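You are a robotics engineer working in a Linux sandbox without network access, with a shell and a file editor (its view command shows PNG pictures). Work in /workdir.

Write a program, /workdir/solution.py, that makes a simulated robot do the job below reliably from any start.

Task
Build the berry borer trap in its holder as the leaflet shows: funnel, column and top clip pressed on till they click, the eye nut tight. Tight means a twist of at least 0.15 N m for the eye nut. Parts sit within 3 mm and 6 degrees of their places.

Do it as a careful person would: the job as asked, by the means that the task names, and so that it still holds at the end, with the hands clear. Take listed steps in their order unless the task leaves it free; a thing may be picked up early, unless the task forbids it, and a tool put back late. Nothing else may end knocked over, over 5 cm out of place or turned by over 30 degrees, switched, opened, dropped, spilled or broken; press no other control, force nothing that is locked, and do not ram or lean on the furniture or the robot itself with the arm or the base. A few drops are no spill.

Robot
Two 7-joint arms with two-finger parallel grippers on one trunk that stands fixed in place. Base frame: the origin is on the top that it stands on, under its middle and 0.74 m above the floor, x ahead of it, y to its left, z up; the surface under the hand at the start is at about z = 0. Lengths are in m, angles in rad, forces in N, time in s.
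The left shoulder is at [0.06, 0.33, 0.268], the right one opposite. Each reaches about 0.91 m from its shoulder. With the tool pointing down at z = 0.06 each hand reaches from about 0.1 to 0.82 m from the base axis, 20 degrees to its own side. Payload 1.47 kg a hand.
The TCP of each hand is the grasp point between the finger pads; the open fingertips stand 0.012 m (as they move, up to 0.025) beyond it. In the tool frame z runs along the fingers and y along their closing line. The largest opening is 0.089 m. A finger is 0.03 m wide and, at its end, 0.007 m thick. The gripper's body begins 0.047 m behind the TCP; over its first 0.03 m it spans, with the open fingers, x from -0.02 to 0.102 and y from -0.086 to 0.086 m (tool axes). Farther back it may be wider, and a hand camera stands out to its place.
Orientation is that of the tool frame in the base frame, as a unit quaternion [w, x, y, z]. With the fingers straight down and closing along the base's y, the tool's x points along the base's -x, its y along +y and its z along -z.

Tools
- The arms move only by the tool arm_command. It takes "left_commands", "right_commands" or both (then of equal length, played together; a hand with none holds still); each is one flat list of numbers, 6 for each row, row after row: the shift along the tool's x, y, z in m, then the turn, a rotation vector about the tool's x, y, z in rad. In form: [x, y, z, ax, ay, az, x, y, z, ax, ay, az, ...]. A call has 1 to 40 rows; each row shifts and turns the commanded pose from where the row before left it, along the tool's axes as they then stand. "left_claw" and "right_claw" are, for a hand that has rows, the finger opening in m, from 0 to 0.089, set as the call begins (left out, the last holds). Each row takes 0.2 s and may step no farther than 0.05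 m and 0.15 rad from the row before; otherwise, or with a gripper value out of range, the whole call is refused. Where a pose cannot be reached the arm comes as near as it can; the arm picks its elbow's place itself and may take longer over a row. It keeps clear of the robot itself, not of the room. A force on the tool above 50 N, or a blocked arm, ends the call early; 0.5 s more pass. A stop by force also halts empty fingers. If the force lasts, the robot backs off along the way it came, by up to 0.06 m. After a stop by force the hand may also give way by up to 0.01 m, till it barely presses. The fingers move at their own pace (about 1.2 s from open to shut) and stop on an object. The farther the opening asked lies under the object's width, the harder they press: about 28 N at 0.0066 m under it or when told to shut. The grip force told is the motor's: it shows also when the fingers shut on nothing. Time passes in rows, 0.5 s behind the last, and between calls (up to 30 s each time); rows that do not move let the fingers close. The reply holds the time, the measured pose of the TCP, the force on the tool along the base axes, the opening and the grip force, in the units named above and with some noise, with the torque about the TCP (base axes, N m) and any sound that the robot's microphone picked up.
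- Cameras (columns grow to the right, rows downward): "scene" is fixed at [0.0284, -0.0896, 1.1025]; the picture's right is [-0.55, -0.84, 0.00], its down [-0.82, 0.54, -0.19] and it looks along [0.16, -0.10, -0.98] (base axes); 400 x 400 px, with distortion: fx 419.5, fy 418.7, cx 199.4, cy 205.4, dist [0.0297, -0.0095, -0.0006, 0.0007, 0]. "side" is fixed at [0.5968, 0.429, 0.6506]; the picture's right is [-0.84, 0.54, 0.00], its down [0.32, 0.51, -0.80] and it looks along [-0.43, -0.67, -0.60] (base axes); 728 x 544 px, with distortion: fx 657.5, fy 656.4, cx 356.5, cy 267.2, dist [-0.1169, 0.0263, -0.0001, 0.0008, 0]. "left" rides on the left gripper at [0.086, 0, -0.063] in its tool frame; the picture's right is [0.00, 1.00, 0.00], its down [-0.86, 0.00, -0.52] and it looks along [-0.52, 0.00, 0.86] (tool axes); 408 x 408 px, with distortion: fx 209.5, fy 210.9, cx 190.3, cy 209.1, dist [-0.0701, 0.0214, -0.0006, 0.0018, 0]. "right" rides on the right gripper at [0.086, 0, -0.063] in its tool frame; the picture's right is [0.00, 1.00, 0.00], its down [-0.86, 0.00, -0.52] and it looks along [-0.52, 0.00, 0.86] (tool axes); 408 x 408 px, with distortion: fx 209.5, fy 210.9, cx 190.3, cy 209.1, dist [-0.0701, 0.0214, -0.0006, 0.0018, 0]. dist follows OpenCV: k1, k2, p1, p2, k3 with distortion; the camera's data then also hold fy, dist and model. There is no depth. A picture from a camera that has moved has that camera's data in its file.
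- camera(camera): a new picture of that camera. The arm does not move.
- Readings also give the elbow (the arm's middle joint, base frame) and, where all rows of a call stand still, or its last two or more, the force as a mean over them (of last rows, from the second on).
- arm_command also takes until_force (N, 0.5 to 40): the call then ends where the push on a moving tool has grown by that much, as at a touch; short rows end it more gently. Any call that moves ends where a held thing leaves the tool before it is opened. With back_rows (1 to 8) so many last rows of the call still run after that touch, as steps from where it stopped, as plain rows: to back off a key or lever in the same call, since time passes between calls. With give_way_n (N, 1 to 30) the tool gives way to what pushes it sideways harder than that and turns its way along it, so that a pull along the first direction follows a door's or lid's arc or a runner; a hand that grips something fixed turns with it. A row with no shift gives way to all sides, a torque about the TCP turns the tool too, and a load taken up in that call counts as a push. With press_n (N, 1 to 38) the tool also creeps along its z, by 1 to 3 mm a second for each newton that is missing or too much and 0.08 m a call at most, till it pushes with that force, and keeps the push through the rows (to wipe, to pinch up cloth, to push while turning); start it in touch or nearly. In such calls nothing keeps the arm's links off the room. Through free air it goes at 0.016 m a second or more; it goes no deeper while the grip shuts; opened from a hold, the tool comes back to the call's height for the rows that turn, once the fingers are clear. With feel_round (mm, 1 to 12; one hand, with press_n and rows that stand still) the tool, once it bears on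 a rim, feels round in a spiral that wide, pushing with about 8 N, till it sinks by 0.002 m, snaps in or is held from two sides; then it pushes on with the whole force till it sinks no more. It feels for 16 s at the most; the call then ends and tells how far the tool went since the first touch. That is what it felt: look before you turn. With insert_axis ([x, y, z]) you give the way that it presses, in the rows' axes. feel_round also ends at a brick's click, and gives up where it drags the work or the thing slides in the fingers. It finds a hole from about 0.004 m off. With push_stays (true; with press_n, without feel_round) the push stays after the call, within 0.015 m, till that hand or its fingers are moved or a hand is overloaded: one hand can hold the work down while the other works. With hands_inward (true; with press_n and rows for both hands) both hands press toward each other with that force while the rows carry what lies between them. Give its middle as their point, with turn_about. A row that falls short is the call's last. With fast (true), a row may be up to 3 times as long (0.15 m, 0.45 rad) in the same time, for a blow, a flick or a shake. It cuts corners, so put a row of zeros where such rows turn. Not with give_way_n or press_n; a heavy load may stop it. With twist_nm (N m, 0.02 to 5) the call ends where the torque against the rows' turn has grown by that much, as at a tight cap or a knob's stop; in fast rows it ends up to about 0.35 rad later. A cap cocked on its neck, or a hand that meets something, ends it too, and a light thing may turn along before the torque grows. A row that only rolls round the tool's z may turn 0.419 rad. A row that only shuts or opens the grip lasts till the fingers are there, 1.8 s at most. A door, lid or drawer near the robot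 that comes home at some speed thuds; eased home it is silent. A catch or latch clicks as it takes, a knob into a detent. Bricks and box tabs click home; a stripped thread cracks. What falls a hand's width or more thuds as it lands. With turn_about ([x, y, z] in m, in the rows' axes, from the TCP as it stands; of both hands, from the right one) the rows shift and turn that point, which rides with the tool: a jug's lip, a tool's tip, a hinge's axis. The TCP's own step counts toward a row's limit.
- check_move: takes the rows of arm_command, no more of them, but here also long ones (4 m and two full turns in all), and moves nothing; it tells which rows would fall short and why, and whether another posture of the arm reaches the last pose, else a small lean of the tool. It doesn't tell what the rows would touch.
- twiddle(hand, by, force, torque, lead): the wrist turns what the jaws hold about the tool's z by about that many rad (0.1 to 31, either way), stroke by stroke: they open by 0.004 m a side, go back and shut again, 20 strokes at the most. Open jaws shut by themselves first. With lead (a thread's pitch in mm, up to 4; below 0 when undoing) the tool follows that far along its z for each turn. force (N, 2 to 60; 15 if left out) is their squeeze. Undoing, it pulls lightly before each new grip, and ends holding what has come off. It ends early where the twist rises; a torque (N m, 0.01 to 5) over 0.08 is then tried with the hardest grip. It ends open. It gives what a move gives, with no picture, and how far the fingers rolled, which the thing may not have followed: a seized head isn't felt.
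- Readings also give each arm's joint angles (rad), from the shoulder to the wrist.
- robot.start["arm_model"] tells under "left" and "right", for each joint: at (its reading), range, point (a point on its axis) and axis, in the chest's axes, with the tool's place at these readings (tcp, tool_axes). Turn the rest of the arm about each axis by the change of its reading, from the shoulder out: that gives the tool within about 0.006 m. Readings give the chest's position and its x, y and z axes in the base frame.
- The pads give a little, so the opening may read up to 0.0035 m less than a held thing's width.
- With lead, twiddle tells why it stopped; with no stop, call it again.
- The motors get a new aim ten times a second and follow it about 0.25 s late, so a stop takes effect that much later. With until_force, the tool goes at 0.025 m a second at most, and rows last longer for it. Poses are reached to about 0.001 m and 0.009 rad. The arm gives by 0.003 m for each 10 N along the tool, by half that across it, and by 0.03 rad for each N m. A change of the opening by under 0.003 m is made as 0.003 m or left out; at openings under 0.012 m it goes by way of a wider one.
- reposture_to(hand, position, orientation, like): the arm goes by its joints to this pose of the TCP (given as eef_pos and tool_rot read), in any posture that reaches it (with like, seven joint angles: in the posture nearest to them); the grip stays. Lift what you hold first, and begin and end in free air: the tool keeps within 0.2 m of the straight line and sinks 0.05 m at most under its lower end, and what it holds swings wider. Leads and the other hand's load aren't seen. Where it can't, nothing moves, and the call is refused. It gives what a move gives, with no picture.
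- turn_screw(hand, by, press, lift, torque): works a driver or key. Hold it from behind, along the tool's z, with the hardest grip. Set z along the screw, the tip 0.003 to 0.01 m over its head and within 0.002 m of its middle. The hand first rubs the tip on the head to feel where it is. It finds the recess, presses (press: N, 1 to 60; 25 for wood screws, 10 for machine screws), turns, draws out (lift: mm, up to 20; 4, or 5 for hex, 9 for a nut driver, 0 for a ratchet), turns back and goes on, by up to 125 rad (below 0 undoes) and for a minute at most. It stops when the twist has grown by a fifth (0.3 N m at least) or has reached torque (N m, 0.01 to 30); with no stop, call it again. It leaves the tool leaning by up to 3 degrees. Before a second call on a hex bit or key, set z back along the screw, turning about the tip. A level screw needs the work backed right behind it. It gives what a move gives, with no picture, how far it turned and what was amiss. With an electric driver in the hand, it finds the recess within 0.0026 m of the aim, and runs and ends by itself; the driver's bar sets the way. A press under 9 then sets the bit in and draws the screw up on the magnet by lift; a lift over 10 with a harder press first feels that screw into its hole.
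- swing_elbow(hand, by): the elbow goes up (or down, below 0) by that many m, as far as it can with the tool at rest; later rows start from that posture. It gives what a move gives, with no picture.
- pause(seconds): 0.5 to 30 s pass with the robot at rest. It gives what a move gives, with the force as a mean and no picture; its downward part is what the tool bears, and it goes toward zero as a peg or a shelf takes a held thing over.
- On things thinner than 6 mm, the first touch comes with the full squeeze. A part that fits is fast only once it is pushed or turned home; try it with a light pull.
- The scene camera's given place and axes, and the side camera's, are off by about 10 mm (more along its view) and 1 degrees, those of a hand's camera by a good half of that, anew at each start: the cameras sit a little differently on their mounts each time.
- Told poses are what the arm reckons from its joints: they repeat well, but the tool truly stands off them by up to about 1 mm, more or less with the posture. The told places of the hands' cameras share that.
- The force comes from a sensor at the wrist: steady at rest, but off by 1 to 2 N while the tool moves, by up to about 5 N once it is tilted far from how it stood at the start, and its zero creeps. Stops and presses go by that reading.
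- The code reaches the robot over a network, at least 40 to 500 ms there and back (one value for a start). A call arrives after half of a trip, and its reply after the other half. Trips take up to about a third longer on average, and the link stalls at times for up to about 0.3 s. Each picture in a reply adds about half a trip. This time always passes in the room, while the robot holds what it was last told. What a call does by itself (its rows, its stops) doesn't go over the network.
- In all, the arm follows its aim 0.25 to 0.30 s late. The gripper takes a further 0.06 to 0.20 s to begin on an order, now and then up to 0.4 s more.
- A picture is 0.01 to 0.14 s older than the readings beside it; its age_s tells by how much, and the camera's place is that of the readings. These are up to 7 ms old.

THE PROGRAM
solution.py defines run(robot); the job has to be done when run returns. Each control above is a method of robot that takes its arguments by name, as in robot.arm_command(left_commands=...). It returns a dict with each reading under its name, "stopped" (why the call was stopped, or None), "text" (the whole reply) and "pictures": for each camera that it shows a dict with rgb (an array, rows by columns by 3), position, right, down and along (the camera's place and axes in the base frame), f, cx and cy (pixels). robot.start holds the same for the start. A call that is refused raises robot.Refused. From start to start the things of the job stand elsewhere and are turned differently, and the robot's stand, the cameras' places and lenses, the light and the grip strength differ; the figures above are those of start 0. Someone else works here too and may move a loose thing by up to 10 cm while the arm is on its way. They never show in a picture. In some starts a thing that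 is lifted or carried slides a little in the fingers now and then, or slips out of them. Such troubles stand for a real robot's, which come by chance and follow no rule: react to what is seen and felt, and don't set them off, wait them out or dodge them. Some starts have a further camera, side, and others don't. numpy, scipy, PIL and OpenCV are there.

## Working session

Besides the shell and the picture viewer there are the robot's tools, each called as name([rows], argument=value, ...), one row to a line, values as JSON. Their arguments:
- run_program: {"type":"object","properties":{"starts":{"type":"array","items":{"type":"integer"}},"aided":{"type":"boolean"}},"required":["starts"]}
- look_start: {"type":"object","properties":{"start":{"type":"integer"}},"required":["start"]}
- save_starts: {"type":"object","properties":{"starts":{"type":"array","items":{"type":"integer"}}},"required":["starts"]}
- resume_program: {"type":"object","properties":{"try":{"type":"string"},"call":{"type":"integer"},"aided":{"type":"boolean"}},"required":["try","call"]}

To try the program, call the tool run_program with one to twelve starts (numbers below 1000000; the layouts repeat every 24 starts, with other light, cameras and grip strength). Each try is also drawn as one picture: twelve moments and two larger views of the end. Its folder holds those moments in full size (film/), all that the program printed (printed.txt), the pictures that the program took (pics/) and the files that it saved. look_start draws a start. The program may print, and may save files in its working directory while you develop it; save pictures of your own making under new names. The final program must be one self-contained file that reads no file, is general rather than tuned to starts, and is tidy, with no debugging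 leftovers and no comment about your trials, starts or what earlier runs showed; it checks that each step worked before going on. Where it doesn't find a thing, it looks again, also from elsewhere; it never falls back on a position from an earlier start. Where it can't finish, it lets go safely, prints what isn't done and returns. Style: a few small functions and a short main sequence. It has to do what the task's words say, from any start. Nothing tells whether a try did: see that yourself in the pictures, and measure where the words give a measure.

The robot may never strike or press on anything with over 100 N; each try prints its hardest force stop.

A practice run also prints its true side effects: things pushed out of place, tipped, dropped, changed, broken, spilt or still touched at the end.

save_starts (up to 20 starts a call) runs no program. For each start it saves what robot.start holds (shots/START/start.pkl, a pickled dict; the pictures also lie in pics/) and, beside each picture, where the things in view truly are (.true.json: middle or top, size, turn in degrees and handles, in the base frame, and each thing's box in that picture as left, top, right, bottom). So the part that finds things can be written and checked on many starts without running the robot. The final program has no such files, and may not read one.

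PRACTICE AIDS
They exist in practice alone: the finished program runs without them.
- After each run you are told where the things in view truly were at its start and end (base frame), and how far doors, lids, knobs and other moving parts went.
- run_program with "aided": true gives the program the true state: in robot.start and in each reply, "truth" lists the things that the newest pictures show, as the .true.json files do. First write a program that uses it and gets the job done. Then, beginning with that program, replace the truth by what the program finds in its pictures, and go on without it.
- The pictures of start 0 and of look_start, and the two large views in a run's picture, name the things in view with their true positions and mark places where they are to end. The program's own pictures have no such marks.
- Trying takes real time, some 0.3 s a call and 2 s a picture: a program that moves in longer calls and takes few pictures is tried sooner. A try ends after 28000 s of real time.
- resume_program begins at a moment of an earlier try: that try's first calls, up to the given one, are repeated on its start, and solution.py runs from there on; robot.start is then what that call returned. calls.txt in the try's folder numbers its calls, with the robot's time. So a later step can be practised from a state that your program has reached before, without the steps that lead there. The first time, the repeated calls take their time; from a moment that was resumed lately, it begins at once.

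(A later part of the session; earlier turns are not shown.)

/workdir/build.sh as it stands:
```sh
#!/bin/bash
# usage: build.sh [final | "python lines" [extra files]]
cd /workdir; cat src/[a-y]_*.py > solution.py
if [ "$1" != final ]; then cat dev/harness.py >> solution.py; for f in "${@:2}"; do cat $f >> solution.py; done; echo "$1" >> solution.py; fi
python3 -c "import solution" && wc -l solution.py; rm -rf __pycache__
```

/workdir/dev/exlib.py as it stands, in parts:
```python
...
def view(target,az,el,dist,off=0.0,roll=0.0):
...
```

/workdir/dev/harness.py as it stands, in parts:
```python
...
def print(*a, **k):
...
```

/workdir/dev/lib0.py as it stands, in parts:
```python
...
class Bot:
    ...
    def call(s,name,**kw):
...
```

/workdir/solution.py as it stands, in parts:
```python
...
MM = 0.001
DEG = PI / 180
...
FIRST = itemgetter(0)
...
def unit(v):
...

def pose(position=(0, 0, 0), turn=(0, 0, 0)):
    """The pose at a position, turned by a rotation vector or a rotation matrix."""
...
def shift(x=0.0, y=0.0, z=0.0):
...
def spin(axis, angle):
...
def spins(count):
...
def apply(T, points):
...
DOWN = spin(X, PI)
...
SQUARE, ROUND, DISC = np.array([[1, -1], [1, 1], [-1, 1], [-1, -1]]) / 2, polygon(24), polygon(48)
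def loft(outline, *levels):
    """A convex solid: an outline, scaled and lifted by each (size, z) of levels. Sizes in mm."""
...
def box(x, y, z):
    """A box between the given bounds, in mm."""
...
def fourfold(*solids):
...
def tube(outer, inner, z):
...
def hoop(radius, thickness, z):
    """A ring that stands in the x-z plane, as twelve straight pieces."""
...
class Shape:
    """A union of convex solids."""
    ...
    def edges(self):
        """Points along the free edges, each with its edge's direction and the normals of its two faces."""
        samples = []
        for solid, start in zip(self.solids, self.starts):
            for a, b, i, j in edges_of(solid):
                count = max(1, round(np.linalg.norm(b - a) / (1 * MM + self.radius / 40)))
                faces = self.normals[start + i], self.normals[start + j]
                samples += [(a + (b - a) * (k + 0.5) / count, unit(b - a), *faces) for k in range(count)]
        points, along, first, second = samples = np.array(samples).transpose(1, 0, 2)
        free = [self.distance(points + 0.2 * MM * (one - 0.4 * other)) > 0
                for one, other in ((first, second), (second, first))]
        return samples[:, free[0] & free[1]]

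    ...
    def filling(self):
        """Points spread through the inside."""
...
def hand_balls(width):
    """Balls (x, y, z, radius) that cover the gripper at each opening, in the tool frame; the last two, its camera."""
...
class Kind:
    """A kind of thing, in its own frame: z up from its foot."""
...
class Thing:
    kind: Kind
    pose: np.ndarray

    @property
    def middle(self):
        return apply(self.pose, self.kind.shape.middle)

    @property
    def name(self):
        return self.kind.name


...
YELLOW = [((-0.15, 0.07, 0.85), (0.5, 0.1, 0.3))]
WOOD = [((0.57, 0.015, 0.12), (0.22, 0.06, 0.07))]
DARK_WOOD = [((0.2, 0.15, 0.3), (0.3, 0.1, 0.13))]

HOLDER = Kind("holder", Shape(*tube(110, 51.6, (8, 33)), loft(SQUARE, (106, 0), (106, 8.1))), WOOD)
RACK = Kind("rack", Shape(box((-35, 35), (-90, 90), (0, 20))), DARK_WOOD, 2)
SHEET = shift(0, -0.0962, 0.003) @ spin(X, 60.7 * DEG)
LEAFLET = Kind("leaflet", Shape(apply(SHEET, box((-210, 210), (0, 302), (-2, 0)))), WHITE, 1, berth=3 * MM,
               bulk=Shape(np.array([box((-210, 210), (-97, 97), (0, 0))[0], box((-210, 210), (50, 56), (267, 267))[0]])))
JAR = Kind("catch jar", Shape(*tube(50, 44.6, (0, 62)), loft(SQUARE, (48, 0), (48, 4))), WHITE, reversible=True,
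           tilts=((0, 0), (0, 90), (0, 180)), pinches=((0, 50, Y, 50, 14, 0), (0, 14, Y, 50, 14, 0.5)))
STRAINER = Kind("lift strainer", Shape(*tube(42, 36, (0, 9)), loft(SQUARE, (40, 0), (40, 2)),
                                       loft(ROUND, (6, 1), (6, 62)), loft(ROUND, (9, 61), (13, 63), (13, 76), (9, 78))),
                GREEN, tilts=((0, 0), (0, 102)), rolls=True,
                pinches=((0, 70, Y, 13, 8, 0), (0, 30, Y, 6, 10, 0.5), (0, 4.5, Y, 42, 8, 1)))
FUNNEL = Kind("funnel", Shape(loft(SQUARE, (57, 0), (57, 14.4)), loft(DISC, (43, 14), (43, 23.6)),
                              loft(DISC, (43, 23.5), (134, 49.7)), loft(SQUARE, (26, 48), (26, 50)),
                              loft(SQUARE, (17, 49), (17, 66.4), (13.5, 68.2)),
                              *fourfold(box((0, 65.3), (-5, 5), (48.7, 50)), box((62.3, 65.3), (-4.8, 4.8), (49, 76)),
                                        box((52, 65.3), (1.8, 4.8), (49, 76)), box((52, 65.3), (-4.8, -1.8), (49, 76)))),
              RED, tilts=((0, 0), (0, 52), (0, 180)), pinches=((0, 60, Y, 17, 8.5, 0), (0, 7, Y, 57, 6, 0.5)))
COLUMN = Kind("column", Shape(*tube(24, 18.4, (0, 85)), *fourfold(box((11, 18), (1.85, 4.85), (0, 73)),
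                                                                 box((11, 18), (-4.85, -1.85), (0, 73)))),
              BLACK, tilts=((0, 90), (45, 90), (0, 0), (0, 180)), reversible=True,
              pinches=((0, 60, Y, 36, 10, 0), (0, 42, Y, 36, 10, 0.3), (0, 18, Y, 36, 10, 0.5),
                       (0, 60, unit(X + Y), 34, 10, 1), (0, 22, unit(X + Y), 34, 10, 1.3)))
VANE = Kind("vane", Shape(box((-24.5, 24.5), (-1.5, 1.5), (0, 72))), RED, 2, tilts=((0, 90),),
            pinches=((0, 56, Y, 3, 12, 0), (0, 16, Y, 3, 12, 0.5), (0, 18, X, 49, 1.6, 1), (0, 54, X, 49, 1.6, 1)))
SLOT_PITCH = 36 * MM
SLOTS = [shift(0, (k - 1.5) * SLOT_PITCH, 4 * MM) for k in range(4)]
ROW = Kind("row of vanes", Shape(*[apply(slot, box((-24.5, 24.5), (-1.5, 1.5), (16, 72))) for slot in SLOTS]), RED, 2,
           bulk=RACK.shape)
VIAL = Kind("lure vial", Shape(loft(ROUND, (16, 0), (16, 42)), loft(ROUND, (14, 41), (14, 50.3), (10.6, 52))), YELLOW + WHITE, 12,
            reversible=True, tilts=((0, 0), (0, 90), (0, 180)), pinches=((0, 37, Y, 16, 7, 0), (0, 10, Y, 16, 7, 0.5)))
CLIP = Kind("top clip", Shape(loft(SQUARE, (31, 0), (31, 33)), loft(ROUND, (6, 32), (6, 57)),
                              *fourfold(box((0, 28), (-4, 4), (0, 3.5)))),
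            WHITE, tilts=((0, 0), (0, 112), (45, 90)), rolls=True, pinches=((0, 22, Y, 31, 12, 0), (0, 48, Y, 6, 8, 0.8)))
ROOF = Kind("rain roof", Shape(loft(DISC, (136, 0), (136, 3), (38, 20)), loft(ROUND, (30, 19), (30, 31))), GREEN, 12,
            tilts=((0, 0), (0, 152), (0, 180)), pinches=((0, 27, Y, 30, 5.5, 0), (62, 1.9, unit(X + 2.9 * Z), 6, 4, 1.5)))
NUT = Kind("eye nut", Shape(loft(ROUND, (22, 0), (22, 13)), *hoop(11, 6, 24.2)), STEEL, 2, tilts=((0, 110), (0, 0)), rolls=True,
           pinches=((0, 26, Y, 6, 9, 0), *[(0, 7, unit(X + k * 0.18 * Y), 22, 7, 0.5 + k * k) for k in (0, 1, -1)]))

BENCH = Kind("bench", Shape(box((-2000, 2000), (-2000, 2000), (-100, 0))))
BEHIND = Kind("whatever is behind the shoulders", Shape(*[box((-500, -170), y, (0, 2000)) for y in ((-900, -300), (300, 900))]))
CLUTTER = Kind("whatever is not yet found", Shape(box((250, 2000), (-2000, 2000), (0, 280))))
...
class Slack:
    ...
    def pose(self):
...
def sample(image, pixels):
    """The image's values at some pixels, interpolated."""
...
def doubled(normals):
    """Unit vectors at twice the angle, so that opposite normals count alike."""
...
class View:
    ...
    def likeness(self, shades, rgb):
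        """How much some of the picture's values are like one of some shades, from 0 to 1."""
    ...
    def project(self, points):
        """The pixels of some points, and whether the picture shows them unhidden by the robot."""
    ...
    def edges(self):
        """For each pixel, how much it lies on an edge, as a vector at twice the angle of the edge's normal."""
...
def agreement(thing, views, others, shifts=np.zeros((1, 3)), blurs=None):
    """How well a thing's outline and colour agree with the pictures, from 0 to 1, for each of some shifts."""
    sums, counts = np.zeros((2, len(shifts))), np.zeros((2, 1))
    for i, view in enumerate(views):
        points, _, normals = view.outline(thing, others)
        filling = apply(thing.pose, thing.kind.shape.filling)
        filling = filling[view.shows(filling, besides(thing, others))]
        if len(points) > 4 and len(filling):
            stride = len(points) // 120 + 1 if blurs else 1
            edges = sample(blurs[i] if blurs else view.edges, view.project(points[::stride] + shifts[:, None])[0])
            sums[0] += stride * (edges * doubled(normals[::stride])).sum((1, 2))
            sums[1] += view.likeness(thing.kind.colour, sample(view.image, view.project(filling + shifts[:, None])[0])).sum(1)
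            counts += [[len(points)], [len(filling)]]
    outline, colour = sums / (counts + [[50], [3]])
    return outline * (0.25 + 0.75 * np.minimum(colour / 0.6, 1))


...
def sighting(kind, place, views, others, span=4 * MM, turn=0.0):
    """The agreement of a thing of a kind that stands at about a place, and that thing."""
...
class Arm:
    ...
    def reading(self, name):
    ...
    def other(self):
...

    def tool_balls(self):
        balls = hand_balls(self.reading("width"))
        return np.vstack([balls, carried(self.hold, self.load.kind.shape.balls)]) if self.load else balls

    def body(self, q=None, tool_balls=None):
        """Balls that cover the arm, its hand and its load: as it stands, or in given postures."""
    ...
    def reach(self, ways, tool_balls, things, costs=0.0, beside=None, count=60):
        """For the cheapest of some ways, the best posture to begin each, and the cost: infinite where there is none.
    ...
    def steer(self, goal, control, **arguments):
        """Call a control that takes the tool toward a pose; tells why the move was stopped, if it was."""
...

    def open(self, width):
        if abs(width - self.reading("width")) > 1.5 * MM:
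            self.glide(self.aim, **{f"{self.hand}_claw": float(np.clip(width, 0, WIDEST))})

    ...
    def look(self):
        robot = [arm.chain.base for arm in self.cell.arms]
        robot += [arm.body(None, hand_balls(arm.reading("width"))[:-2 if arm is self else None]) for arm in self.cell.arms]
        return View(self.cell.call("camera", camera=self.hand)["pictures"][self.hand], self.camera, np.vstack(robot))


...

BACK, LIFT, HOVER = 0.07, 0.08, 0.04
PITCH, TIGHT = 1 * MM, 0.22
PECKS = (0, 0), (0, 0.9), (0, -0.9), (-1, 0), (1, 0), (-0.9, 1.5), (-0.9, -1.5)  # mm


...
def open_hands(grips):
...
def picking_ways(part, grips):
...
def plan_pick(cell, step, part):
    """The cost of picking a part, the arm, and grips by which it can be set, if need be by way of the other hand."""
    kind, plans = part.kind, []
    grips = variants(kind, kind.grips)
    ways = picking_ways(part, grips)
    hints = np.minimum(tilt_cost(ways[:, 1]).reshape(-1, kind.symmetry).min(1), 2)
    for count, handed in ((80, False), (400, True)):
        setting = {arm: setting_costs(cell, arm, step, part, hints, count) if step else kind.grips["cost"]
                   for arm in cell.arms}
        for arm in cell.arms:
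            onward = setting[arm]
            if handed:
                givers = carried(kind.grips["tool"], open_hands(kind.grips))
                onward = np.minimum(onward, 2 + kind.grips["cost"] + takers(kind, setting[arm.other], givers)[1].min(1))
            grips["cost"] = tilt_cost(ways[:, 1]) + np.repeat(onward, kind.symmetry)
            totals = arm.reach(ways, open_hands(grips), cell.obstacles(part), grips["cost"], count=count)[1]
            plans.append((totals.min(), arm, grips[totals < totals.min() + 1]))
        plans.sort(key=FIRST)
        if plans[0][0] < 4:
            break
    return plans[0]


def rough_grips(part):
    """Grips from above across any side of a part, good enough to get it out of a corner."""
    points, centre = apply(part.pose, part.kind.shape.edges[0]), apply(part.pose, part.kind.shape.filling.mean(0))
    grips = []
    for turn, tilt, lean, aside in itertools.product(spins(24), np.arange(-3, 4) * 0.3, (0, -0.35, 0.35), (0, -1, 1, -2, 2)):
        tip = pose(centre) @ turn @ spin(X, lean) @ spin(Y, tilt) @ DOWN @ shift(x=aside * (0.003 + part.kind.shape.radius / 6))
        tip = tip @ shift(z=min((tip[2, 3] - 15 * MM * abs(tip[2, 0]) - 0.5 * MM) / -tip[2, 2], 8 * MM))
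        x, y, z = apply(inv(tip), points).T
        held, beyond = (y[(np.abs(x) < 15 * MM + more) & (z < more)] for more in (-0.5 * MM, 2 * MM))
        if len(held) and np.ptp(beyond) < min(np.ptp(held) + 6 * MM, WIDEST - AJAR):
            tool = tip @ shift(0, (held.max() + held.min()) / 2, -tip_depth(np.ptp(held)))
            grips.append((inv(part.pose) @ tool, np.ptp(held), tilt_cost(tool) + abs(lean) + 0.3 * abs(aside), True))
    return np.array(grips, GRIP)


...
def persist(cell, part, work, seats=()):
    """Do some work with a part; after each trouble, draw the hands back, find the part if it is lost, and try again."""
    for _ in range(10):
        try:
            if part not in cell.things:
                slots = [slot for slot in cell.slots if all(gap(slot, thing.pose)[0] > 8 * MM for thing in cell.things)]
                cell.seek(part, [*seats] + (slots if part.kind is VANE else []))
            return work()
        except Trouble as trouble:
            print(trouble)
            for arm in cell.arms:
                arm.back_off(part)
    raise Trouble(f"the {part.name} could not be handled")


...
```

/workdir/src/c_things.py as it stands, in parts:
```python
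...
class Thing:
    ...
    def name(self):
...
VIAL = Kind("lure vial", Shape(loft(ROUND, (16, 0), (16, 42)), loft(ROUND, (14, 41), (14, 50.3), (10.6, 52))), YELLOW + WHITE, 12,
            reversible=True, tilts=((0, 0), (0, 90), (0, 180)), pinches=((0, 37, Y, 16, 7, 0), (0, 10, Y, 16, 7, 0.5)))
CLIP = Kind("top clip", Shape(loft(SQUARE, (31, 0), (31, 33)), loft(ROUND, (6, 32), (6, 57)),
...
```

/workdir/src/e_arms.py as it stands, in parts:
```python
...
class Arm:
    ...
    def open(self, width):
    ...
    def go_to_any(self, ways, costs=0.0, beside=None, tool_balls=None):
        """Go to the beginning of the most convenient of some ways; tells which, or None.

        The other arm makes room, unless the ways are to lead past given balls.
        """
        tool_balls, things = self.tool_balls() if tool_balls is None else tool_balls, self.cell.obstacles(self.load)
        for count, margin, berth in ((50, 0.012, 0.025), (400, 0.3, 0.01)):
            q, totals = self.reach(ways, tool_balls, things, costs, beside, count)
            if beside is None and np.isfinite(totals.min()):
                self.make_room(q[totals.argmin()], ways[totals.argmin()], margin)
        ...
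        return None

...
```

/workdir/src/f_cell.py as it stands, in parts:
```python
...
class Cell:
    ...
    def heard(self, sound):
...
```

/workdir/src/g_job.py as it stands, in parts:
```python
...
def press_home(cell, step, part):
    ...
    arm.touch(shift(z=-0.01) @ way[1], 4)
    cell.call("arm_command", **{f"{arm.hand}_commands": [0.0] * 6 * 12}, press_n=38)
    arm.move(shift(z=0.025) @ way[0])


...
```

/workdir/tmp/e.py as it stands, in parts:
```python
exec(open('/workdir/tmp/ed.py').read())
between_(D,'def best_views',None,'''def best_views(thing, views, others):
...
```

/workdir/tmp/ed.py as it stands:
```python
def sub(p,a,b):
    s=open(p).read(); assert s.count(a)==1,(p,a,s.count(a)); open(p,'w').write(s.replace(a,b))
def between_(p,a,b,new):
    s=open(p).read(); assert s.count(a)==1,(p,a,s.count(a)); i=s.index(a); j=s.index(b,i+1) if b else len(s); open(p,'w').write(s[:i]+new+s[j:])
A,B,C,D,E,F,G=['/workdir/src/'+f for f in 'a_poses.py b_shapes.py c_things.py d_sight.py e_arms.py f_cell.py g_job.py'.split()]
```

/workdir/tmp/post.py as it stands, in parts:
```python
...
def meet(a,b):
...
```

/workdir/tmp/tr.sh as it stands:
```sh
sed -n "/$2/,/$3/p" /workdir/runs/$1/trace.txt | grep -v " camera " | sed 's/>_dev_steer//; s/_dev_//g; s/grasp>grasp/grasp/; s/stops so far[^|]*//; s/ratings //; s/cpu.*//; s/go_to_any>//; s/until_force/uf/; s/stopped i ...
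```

```bash
cd /workdir && cat > /tmp/e5.py <<'EOF'
exec(open('/workdir/tmp/ed.py').read())
sub(E,'((50, 0.012, 0.025), (400, 0.3, 0.01))','((50, 0.045, 0.025), (400, 0.3, 0.01))')
sub(C,'pinches=((0, 37, Y, 16, 7, 0), (0, 10, Y, 16, 7, 0.5))','pinches=((0, 37, Y, 16, 7, 0), (0, 40, Y, 16, 4, 0.5), (0, 10, Y, 16, 7, 0.5))')
sub(G,'''    cell.call("arm_command", **{f"{arm.hand}_commands": [0.0] * 6 * 12}, press_n=38)
''','''    for force in (18, 28, 38):
        if not cell.heard("snap"):
            cell.call("arm_command", **{f"{arm.hand}_commands": [0.0] * 6 * 10}, press_n=force)
''')
EOF
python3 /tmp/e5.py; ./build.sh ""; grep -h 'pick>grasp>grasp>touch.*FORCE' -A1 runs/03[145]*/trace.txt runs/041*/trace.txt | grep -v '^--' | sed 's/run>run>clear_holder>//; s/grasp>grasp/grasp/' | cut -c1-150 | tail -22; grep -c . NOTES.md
```

```text
1908 solution.py
82 arm_co L pick>grasp>touch>_dev_steer {'until_force': 6, 'rows': '12:[0.0, 0.1, 55.8][-0.1, 0.1, 0.0]'} t193 p[296.2, 82.2, 75.4] w31.0 F[0.3, 0.6, 
83 arm_co L pick>grasp>open>_dev_steer {'left_claw': 0.0} t195 p[296.2, 82.1, 75.8] w17.3 F[0.0, 0.3, 0.3] 
369 arm_co L pick>grasp>touch>_dev_steer {'until_force': 6, 'rows': '12:[-0.1, -0.1, 56.0][0.0, -0.0, 0.1]'} t683 p[85.2, 58.1, 28.7] w36.4 F[-0.2, -0
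370 arm_co L pick>grasp>open>_dev_steer {'left_claw': 0.0} t685 p[85.3, 58.2, 29.5] w22.0 F[0.5, -0.3, 2.4] 
257 arm_co L pick>grasp>touch {'until_force': 6, 'rows': '12:[0.0, -0.0, 55.8][0.0, -0.0, -0.0]'} t494 p[204.1, -194.9, 97.1] w29.5 F[-1.2, 0.4, -0.3]
258 arm_co L pick>grasp {'rows': '2:[-1.2, -0.2, -26.0][-0.3, -0.1, 0.0]'} t495 p[202.6, -185.6, 121.4] w30.0 F[-0.2, 0.1, -1.7] 
354 arm_co R pick>grasp>touch {'until_force': 6, 'rows': '12:[-0.0, -0.0, 55.9][-0.0, -0.0, -0.1]'} t675 p[-29.5, -215.8, 31.8] w35.5 F[0.6, 0.1, 0.5]
355 arm_co R pick>grasp>open {'right_claw': 0.0} t676 p[-29.4, -215.8, 31.7] w21.6 F[0.6, 0.3, -0.3] stops so far: 1, the hardest at 50 N
49 arm_co R pick>grasp>touch {'until_force': 6, 'rows': '12:[-0.1, 0.1, 56.0][-0.1, 0.0, 0.0]'} t122 p[225.3, -249.4, 62.1] w30.4 F[-1.4, -0.3, -0.1] 
50 arm_co R pick>grasp {'rows': '3:[0.0, -0.6, -64.2][-0.2, 0.2, 0.1]'} t123 p[257.0, -257.3, 118.7] w30.4 F[-0.3, -0.1, 0.0] 
54 arm_co R pick>grasp>touch {'until_force': 6, 'rows': '12:[0.1, 0.1, 55.9][-0.0, -0.0, 0.0]'} t129 p[225.0, -247.0, 62.6] w30.4 F[-1.3, -0.2, 0.3] s
55 arm_co R pick>grasp {'rows': '3:[0.8, 0.0, -64.0][0.1, -0.0, -0.0]'} t130 p[257.3, -239.1, 118.4] w30.4 F[-0.2, -0.3, -0.2] 
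62 arm_co L pick>grasp>touch {'until_force': 6, 'rows': '12:[1.0, -0.9, 55.4][0.2, 0.2, -0.2]'} t144 p[219.3, -247.5, 62.4] w29.9 F[-0.2, 0.7, 1.6] st
63 arm_co L pick>grasp {'rows': '3:[-0.0, -0.0, -64.0][0.2, -0.4, 0.3]'} t147 p[235.2, -251.7, 124.3] w29.9 F[-0.1, -0.1, 0.2] 
67 arm_co L pick>grasp>touch {'until_force': 6, 'rows': '12:[-0.0, -0.0, 56.2][-0.0, -0.1, 0.0]'} t153 p[225.6, -247.2, 63.4] w29.7 F[-0.9, 1.1, 1.8] 
68 arm_co L pick>grasp {'rows': '3:[0.8, -0.1, -63.0][0.3, -0.3, 0.0]'} t154 p[257.2, -238.3, 117.5] w29.9 F[-0.4, 0.0, 0.1] 
72 arm_co L pick>grasp>touch {'until_force': 6, 'rows': '12:[-0.2, -0.0, 56.2][-0.0, -0.0, 0.1]'} t164 p[225.5, -246.5, 63.4] w29.9 F[-0.4, -0.3, 0.7]
73 arm_co L pick>grasp {'rows': '3:[-0.3, -0.1, -62.8][0.1, -0.1, -0.2]'} t165 p[256.4, -238.0, 117.9] w29.9 F[-0.2, 0.1, 0.1] 
16
```

```bash
cd /workdir && sed -i 's/(0, 40, Y, 16, 4, 0.5)/(0, 40, Y, 16, 4, 0.3)/' src/c_things.py && cat src/[a-y]_*.py > /tmp/all.py && python3 - <<'EOF'
import ast,re,collections
s=open('/tmp/all.py').read(); t=ast.parse(s)
words=collections.Counter()
for n in ast.walk(t):
    if isinstance(n,ast.Name) and isinstance(n.ctx,ast.Load): words[n.id]+=1
    if isinstance(n,ast.Attribute) and isinstance(n.ctx,ast.Load): words[n.attr]+=1
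for n in ast.walk(t):
    if isinstance(n,(ast.FunctionDef,ast.ClassDef)) and not words[n.name] and not n.name.startswith('__'): print('unused',n.name)
    if isinstance(n,ast.Name) and isinstance(n.ctx,ast.Store) and not words[n.id] and n.id!='_': print('unused',n.id)
    if isinstance(n,ast.FunctionDef):
        loads={m.id for m in ast.walk(n) if isinstance(m,ast.Name) and isinstance(m.ctx,ast.Load)}
        st={m.id for m in ast.walk(n) if isinstance(m,ast.Name) and isinstance(m.ctx,ast.Store)}|{a.arg for a in n.args.args}
        if st-loads-{'_','self'}: print(n.name,st-loads-{'_','self'})
        if n.end_lineno-n.lineno>24: print('long',n.name,n.end_lineno-n.lineno+1)
EOF
awk 'length>120 {print FILENAME":"FNR": "$0}' src/[a-y]_*.py | sed 's/^src\///; s/_[a-z]*.py//'; sed -n 1,44p src/b_shapes.py
```

```text
long fit 27
search_anyhow {'score'}
long pick 29
long hand_over 28
unused run
edges {'along'}
long reach 26
long travel 37
unused score
unused score
c:139:                bulk=Shape(np.array([box((-210, 210), (-97, 97), (0, 0))[0], box((-210, 210), (50, 56), (267, 267))[0]])))
c:150:                                         box((52, 65.3), (1.8, 4.8), (49, 76)), box((52, 65.3), (-4.8, -1.8), (49, 76)))),
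c:163: VIAL = Kind("lure vial", Shape(loft(ROUND, (16, 0), (16, 42)), loft(ROUND, (14, 41), (14, 50.3), (10.6, 52))), YELLOW + WHITE, 12,
c:164:             reversible=True, tilts=((0, 0), (0, 90), (0, 180)), pinches=((0, 37, Y, 16, 7, 0), (0, 40, Y, 16, 4, 0.3), (0, 10, Y, 16, 7, 0.5)))
c:167:             WHITE, tilts=((0, 0), (0, 112), (45, 90)), rolls=True, pinches=((0, 22, Y, 31, 12, 0), (0, 48, Y, 6, 8, 0.8)))
c:169:             tilts=((0, 0), (0, 152), (0, 180)), pinches=((0, 27, Y, 30, 5.5, 0), (62, 1.9, unit(X + 2.9 * Z), 6, 4, 1.5)))
c:170: NUT = Kind("eye nut", Shape(loft(ROUND, (22, 0), (22, 13)), *hoop(11, 6, 24.2)), STEEL, 2, tilts=((0, 110), (0, 0)), rolls=True,
c:174: BEHIND = Kind("whatever is behind the shoulders", Shape(*[box((-500, -170), y, (0, 2000)) for y in ((-900, -300), (300, 900))]))
d:112:         shown = (local[..., 2] > 0.02) & (u > 2) & (v > 2) & (u < self.image.shape[1] - 3) & (v < self.image.shape[0] - 3)
d:223:             sums[1] += view.likeness(thing.kind.colour, sample(view.image, view.project(filling + shifts[:, None])[0])).sum(1)
d:281:     turns = [pose(turn=turn) @ pose(-kind.shape.middle) for turn in Rotation.random(2400 // kind.symmetry, 0).as_matrix()]
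d:301:     """The places at some heights where the pictures best show a patch of a kind's colour and size, beside other things."""
e:111:         return np.vstack([self.other.chain.base, [*self.other.chain.points[1], 0.11]] + ([] if beside is None else [beside]))
e:197:         rows = [(*spin(Z, -angle * k / count)[:3, :3] @ change[:3, 3] / count, 0, 0, angle / count) for k in range(count)]
e:198:         return "torque" in (self.steer(goal, "arm_command", **{f"{self.hand}_commands": np.ravel(rows).tolist()}, **options) or "")
e:223:         """Postures to travel by: the ends drawn back, up, inward and aside, and others scattered about and between them."""
e:257:         """Take a short free way over so many waypoints to one of some postures, the cheap first; tells which, or None."""
e:311:                 q, totals = self.reach(ways, tool_balls, things, np.where(np.isfinite(totals), costs, np.inf), self.other.body(), count)
e:320:         """Go up and to the arm's own side, out of the other's way and of the room that it wants; tells whether it did."""
e:330:         robot += [arm.body(None, hand_balls(arm.reading("width"))[:-2 if arm is self else None]) for arm in self.cell.arms]
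f:47:         lines = np.dstack([target + np.linspace(0.4, 1, 10)[:, None] * sights[:, None], np.full((len(ways), 10), 0.015)])
f:149:         row = max([sighting(ROW, row.pose @ shift(y=k * SLOT_PITCH), views, self.things) for k in range(-2, 3)], key=FIRST)[1]
g:94:     """The grips that set a part best, and their costs for each of the giver's hands: infinite where hands would meet."""
g:131:     for turn, tilt, lean, aside in itertools.product(spins(24), np.arange(-3, 4) * 0.3, (0, -0.35, 0.35), (0, -1, 1, -2, 2)):
g:132:         tip = pose(centre) @ turn @ spin(X, lean) @ spin(Y, tilt) @ DOWN @ shift(x=aside * (0.003 + part.kind.shape.radius / 6))
g:145:         totals = arm.reach(picking_ways(part, grips), open_hands(grips), cell.obstacles(part), grips["cost"], count=200)[1]
g:270:     corners = np.vstack([each.chain.base[0, :3] for each in cell.arms] + [apply(leaflet.pose, x * X) for x in (-0.3, 0.3)])

# ---------------------------------------------------------------- solids

def polygon(corners):
    angles = np.arange(corners) * 2 * PI / corners
    return np.c_[np.cos(angles), np.sin(angles)] / 2


SQUARE, ROUND, DISC = np.array([[1, -1], [1, 1], [-1, 1], [-1, -1]]) / 2, polygon(24), polygon(48)


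def loft(outline, *levels):
    """A convex solid: an outline, scaled and lifted by each (size, z) of levels. Sizes in mm."""
    return np.array([np.c_[outline * size, np.full(len(outline), z)] for size, z in levels]) * MM


def box(x, y, z):
    """A box between the given bounds, in mm."""
    return loft(SQUARE * [x[1] - x[0], y[1] - y[0]] + [sum(x) / 2, sum(y) / 2], (1, z[0]), (1, z[1]))


def fourfold(*solids):
    return [apply(turn, solid) for turn in spins(4) for solid in solids]


def tube(outer, inner, z):
    return fourfold(box((inner / 2, outer / 2), (-outer / 2, outer / 2), z))


def hoop(radius, thickness, z):
    """A ring that stands in the x-z plane, as twelve straight pieces."""
    section = loft(polygon(12), (thickness, 0))[0] + radius * MM * X
    sections = [apply(shift(z=z * MM) @ spin(Y, -k * PI / 6), section) for k in range(13)]
    return [np.array(pair) for pair in zip(sections, sections[1:])]


def bounding_planes(solid):
    """The planes (normal, offset) of a solid's bottom, its sides and its top."""
    ahead = np.roll(solid, -1, 1)
    sides = np.cross(ahead[:-1] - solid[1:], ahead[1:] - solid[:-1]).reshape(-1, 3)
    caps = np.cross(solid[[0, -1], 1] - solid[[0, -1], 0], solid[[0, -1], 2] - solid[[0, -1], 1])
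    normals = unit(np.vstack([-caps[0], sides, caps[1]]))
    return np.c_[normals, (normals @ solid.reshape(-1, 3).T).max(1)]
```

```bash
cd /workdir && cat > /tmp/e6.py <<'EOF'
exec(open('/workdir/tmp/ed.py').read())
between_(C,'HOLDER = Kind("holder"',None,'''HOLDER = Kind("holder", Shape(*tube(110, 51.6, (8, 33)), loft(SQUARE, (106, 0), (106, 8.1))), WOOD)
RACK = Kind("rack", Shape(box((-35, 35), (-90, 90), (0, 20))), DARK_WOOD, symmetry=2)
LEAFLET = Kind(
    "leaflet", Shape(apply(shift(0, -0.0962, 0.003) @ spin(X, 60.7 * DEG), box((-210, 210), (0, 302), (-2, 0)))),
    WHITE, symmetry=1, berth=3 * MM,
    bulk=Shape(np.array([box((-210, 210), (-97, 97), (0, 0))[0], box((-210, 210), (50, 56), (267, 267))[0]])))
JAR = Kind(
    "catch jar", Shape(*tube(50, 44.6, (0, 62)), loft(SQUARE, (48, 0), (48, 4))),
    WHITE, reversible=True, tilts=((0, 0), (0, 90), (0, 180)),
    pinches=((0, 50, Y, 50, 14, 0), (0, 14, Y, 50, 14, 0.5)))
STRAINER = Kind(
    "lift strainer", Shape(*tube(42, 36, (0, 9)), loft(SQUARE, (40, 0), (40, 2)),
                           loft(ROUND, (6, 1), (6, 62)), loft(ROUND, (9, 61), (13, 63), (13, 76), (9, 78))),
    GREEN, rolls=True, tilts=((0, 0), (0, 102)),
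    pinches=((0, 70, Y, 13, 8, 0), (0, 30, Y, 6, 10, 0.5), (0, 4.5, Y, 42, 8, 1)))
FUNNEL = Kind(
    "funnel", Shape(loft(SQUARE, (57, 0), (57, 14.4)), loft(DISC, (43, 14), (43, 23.6)),
                    loft(DISC, (43, 23.5), (134, 49.7)), loft(SQUARE, (26, 48), (26, 50)),
                    loft(SQUARE, (17, 49), (17, 66.4), (13.5, 68.2)),
                    *fourfold(box((0, 65.3), (-5, 5), (48.7, 50)), box((62.3, 65.3), (-4.8, 4.8), (49, 76)),
                              box((52, 65.3), (1.8, 4.8), (49, 76)), box((52, 65.3), (-4.8, -1.8), (49, 76)))),
    RED, tilts=((0, 0), (0, 52), (0, 180)),
    pinches=((0, 60, Y, 17, 8.5, 0), (0, 7, Y, 57, 6, 0.5)))
COLUMN = Kind(
    "column", Shape(*tube(24, 18.4, (0, 85)),
                    *fourfold(box((11, 18), (1.85, 4.85), (0, 73)), box((11, 18), (-4.85, -1.85), (0, 73)))),
    BLACK, reversible=True, tilts=((0, 90), (45, 90), (0, 0), (0, 180)),
    pinches=((0, 60, Y, 36, 10, 0), (0, 42, Y, 36, 10, 0.3), (0, 18, Y, 36, 10, 0.5),
             (0, 60, unit(X + Y), 34, 10, 1), (0, 22, unit(X + Y), 34, 10, 1.3)))
VANE = Kind(
    "vane", Shape(box((-24.5, 24.5), (-1.5, 1.5), (0, 72))),
    RED, symmetry=2, tilts=((0, 90),),
    pinches=((0, 56, Y, 3, 12, 0), (0, 16, Y, 3, 12, 0.5), (0, 18, X, 49, 1.6, 1), (0, 54, X, 49, 1.6, 1)))
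VIAL = Kind(
    "lure vial", Shape(loft(ROUND, (16, 0), (16, 42)), loft(ROUND, (14, 41), (14, 50.3), (10.6, 52))),
    YELLOW + WHITE, symmetry=12, reversible=True, tilts=((0, 0), (0, 90), (0, 180)),
    pinches=((0, 37, Y, 16, 7, 0), (0, 40, Y, 16, 4, 0.3), (0, 10, Y, 16, 7, 0.5)))
CLIP = Kind(
    "top clip", Shape(loft(SQUARE, (31, 0), (31, 33)), loft(ROUND, (6, 32), (6, 57)),
                      *fourfold(box((0, 28), (-4, 4), (0, 3.5)))),
    WHITE, rolls=True, tilts=((0, 0), (0, 112), (45, 90)),
    pinches=((0, 22, Y, 31, 12, 0), (0, 48, Y, 6, 8, 0.8)))
ROOF = Kind(
    "rain roof", Shape(loft(DISC, (136, 0), (136, 3), (38, 20)), loft(ROUND, (30, 19), (30, 31))),
    GREEN, symmetry=12, tilts=((0, 0), (0, 152), (0, 180)),
    pinches=((0, 27, Y, 30, 5.5, 0), (62, 1.9, unit(X + 2.9 * Z), 6, 4, 1.5)))
NUT = Kind(
    "eye nut", Shape(loft(ROUND, (22, 0), (22, 13)), *hoop(11, 6, 24.2)),
    STEEL, symmetry=2, rolls=True, tilts=((0, 110), (0, 0)),
    pinches=((0, 26, Y, 6, 9, 0), *[(0, 7, unit(X + k * 0.18 * Y), 22, 7, 0.5 + k * k) for k in (0, 1, -1)]))

SLOT_PITCH = 36 * MM
SLOTS = [shift(0, (k - 1.5) * SLOT_PITCH, 4 * MM) for k in range(4)]
ROW = Kind("row of vanes", Shape(*[apply(slot, box((-24.5, 24.5), (-1.5, 1.5), (16, 72))) for slot in SLOTS]),
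           RED, symmetry=2, bulk=RACK.shape)

BENCH = Kind("bench", Shape(box((-2000, 2000), (-2000, 2000), (-100, 0))))
BEHIND = Kind("whatever is behind the shoulders",
              Shape(*[box((-500, -170), y, (0, 2000)) for y in ((-900, -300), (300, 900))]))
CLUTTER = Kind("whatever is not yet found", Shape(box((250, 2000), (-2000, 2000), (0, 280))))
WALL = Kind("wall", Shape(box((-2000, 2000), (0, 300), (0, 650))))
MAST = Kind("camera mast", Shape(loft(ROUND, (104, 0), (104, 50), (70, 88)), box((-118, 55), (-27, 27), (82, 108)),
                                 apply(shift(-0.02, 0, 0.1) @ spin(Y, -0.38), box((-25, 25), (-22, 22), (0, 900)))),
            berth=5 * MM)
''')
sub(B,'        points, along, first, second = samples = np','        points, _, first, second = samples = np')
sub(D,'''        shown = (local[..., 2] > 0.02) & (u > 2) & (v > 2) & (u < self.image.shape[1] - 3) & (v < self.image.shape[0] - 3)
''','''        rows, columns, _ = self.image.shape
        shown = (local[..., 2] > 0.02) & (u > 2) & (v > 2) & (u < columns - 3) & (v < rows - 3)
''')
sub(D,'''            sums[0] += stride * (edges * doubled(normals[::stride])).sum((1, 2))
            sums[1] += view.likeness(thing.kind.colour, sample(view.image, view.project(filling + shifts[:, None])[0])).sum(1)
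''','''            inside = sample(view.image, view.project(filling + shifts[:, None])[0])
            sums[0] += stride * (edges * doubled(normals[::stride])).sum((1, 2))
            sums[1] += view.likeness(thing.kind.colour, inside).sum(1)
''')
sub(D,'''    turns = [pose(turn=turn) @ pose(-kind.shape.middle) for turn in Rotation.random(2400 // kind.symmetry, 0).as_matrix()]
''','''    turns = [pose(turn=turn) @ pose(-kind.shape.middle)
             for turn in Rotation.random(2400 // kind.symmetry, 0).as_matrix()]
''')
sub(D,'''"""The places at some heights where the pictures best show a patch of a kind's colour and size, beside other things."""''','''"""The places at some heights, beside other things, that best show a patch of a kind's colour and size."""''')
sub(E,'''        return np.vstack([self.other.chain.base, [*self.other.chain.points[1], 0.11]] + ([] if beside is None else [beside]))
''','''        chain = self.other.chain
        return np.vstack([chain.base, [*chain.points[1], 0.11]] + ([] if beside is None else [beside]))
''')
between_(E,'''        rows = [(*spin(Z, -angle * k / count)''','''
    def open(''','''        shifts = [spin(Z, -angle * k / count)[:3, :3] @ change[:3, 3] / count for k in range(count)]
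        commands = {f"{self.hand}_commands": np.ravel([(*way, 0, 0, angle / count) for way in shifts]).tolist()}
        return "torque" in (self.steer(goal, "arm_command", **commands, **options) or "")
''')
sub(E,'''"""Postures to travel by: the ends drawn back, up, inward and aside, and others scattered about and between them."""''','''"""Postures to travel by: the ends drawn back, up, inward and aside, and others scattered between them."""''')
sub(E,'''"""Take a short free way over so many waypoints to one of some postures, the cheap first; tells which, or None."""''','''"""Take a short free way over so many waypoints to a cheap one of some postures; tells which, or None."""''')
sub(E,'''                q, totals = self.reach(ways, tool_balls, things, np.where(np.isfinite(totals), costs, np.inf), self.other.body(), count)
''','''                possible = np.where(np.isfinite(totals), costs, np.inf)
                q, totals = self.reach(ways, tool_balls, things, possible, self.other.body(), count)
''')
sub(E,'''"""Go up and to the arm's own side, out of the other's way and of the room that it wants; tells whether it did."""''','''"""Go up and aside, out of the other arm's way and of the room that it wants; tells whether it did."""''')
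sub(E,'''        robot = [arm.chain.base for arm in self.cell.arms]
        robot += [arm.body(None, hand_balls(arm.reading("width"))[:-2 if arm is self else None]) for arm in self.cell.arms]
''','''        robot = [self.chain.base, self.body(tool_balls=hand_balls(self.reading("width"))[:-2]),
                 self.other.chain.base, self.other.body(tool_balls=hand_balls(self.other.reading("width")))]
''')
sub(F,'''        lines = np.dstack([target + np.linspace(0.4, 1, 10)[:, None] * sights[:, None], np.full((len(ways), 10), 0.015)])
''','''        lines = np.insert(target + np.linspace(0.4, 1, 10)[:, None] * sights[:, None], 3, 0.015, axis=2)
''')
sub(F,'''        row = max([sighting(ROW, row.pose @ shift(y=k * SLOT_PITCH), views, self.things) for k in range(-2, 3)], key=FIRST)[1]
''','''        rows = [sighting(ROW, row.pose @ shift(y=k * SLOT_PITCH), views, self.things) for k in range(-2, 3)]
        _, row = max(rows, key=FIRST)
''')
sub(G,'''"""The grips that set a part best, and their costs for each of the giver's hands: infinite where hands would meet."""''','''"""The grips that set a part best, and their costs for each giving hand: infinite where the hands would meet."""''')
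between_(G,'''    points, centre = apply(part.pose, part.kind.shape.edges[0])''','''        tip = tip @ shift(z=min(''','''    shape, grips = part.kind.shape, []
    points, centre = apply(part.pose, shape.edges[0]), apply(part.pose, shape.filling.mean(0))
    choices = spins(24), np.arange(-3, 4) * 0.3, (0, -0.35, 0.35), (0, -1, 1, -2, 2)
    for turn, tilt, lean, aside in itertools.product(*choices):
        tip = pose(centre) @ turn @ spin(X, lean) @ spin(Y, tilt) @ DOWN @ shift(x=aside * (3 * MM + shape.radius / 6))
''')
sub(G,'''    for arm in cell.arms:
        totals = arm.reach(picking_ways(part, grips), open_hands(grips), cell''','''    ways = picking_ways(part, grips)
    for arm in cell.arms:
        totals = arm.reach(ways, open_hands(grips), cell''')
sub(G,'''    corners = np.vstack([each.chain.base[0, :3] for each in cell.arms] + [apply(leaflet.pose, x * X) for x in (-0.3, 0.3)])
''','''    corners = [each.chain.base[0, :3] for each in cell.arms] + [apply(leaflet.pose, x * X) for x in (-0.3, 0.3)]
''')
sub(G,'arm.body(None, hand_balls','arm.body(tool_balls=hand_balls')
sub(G,'''    except Trouble as trouble:
        left =''','''    except (Trouble, robot.Refused) as trouble:
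        left =''')
sub(G,'''BACK, LIFT, HOVER = 0.07, 0.08, 0.04
PITCH, TIGHT = 1 * MM, 0.22
PECKS = (0, 0), (0, 0.9), (0, -0.9), (-1, 0), (1, 0), (-0.9, 1.5), (-0.9, -1.5)  # mm
''','''BACK, LIFT, HOVER = 0.07, 0.08, 0.04  # m: before a grip, after it, and over a seat
PITCH = 1 * MM  # of the stud's thread
TIGHT = 0.22  # N m, safely over the 0.15 asked for
PECKS = (0, 0), (0, 0.9), (0, -0.9), (-1, 0), (1, 0), (-0.9, 1.5), (-0.9, -1.5)  # mm beside a seat
''')
import re
for p in (E,F,G):
    s=open(p).read(); open(p,'w').write(s.replace('.reading("width")','.width'))
sub(E,'''    def tool_balls(self):''','''    @property
    def width(self):
        return float(self.reading("width"))

    def tool_balls(self):''')
s=open(C).read(); open(C,'w').write('\n'+s if not s.startswith('\n\n') else s)
EOF
python3 /tmp/e6.py; ./build.sh final; awk 'length>120' solution.py; grep -n -B3 '^# ------' solution.py | grep -c -- '-$'; python3 - <<'EOF'
import re
s=open('/workdir/solution.py').read()
print([m.group(1).count('\n') for m in re.finditer(r'(\n+)# -----',s)], len(re.findall(r'\n\n\n\n',s)), len(re.findall(r' +\n',s)))
EOF
./build.sh ""; export OMP_NUM_THREADS=1 OPENBLAS_NUM_THREADS=1; (timeout 500 python3 tmp/hobench.py "range(40,60)" > /tmp/o0 2>&1 & timeout 500 python3 tmp/hobench.py "range(60,80)" > /tmp/o1 2>&1; wait); cat /tmp/o0 /tmp/o1 | cut -c1-300
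```

```text
1792 solution.py
32
[3, 3, 4, 3, 3, 2, 3, 3, 3, 3, 3] 1 0
1942 solution.py
62 funnel 52 3s L slip slip down [could not be passed to other hand] L
```

```bash
cd /workdir && python3 - <<'EOF'
exec(open('/workdir/tmp/ed.py').read())
for p in (A,B,C,D,E,F,G):
    s=open(p).read().strip('\n')+'\n'; open(p,'w').write(s if p==A else '\n\n'+s)
EOF
./build.sh ""
```

```text
1942 solution.py
```

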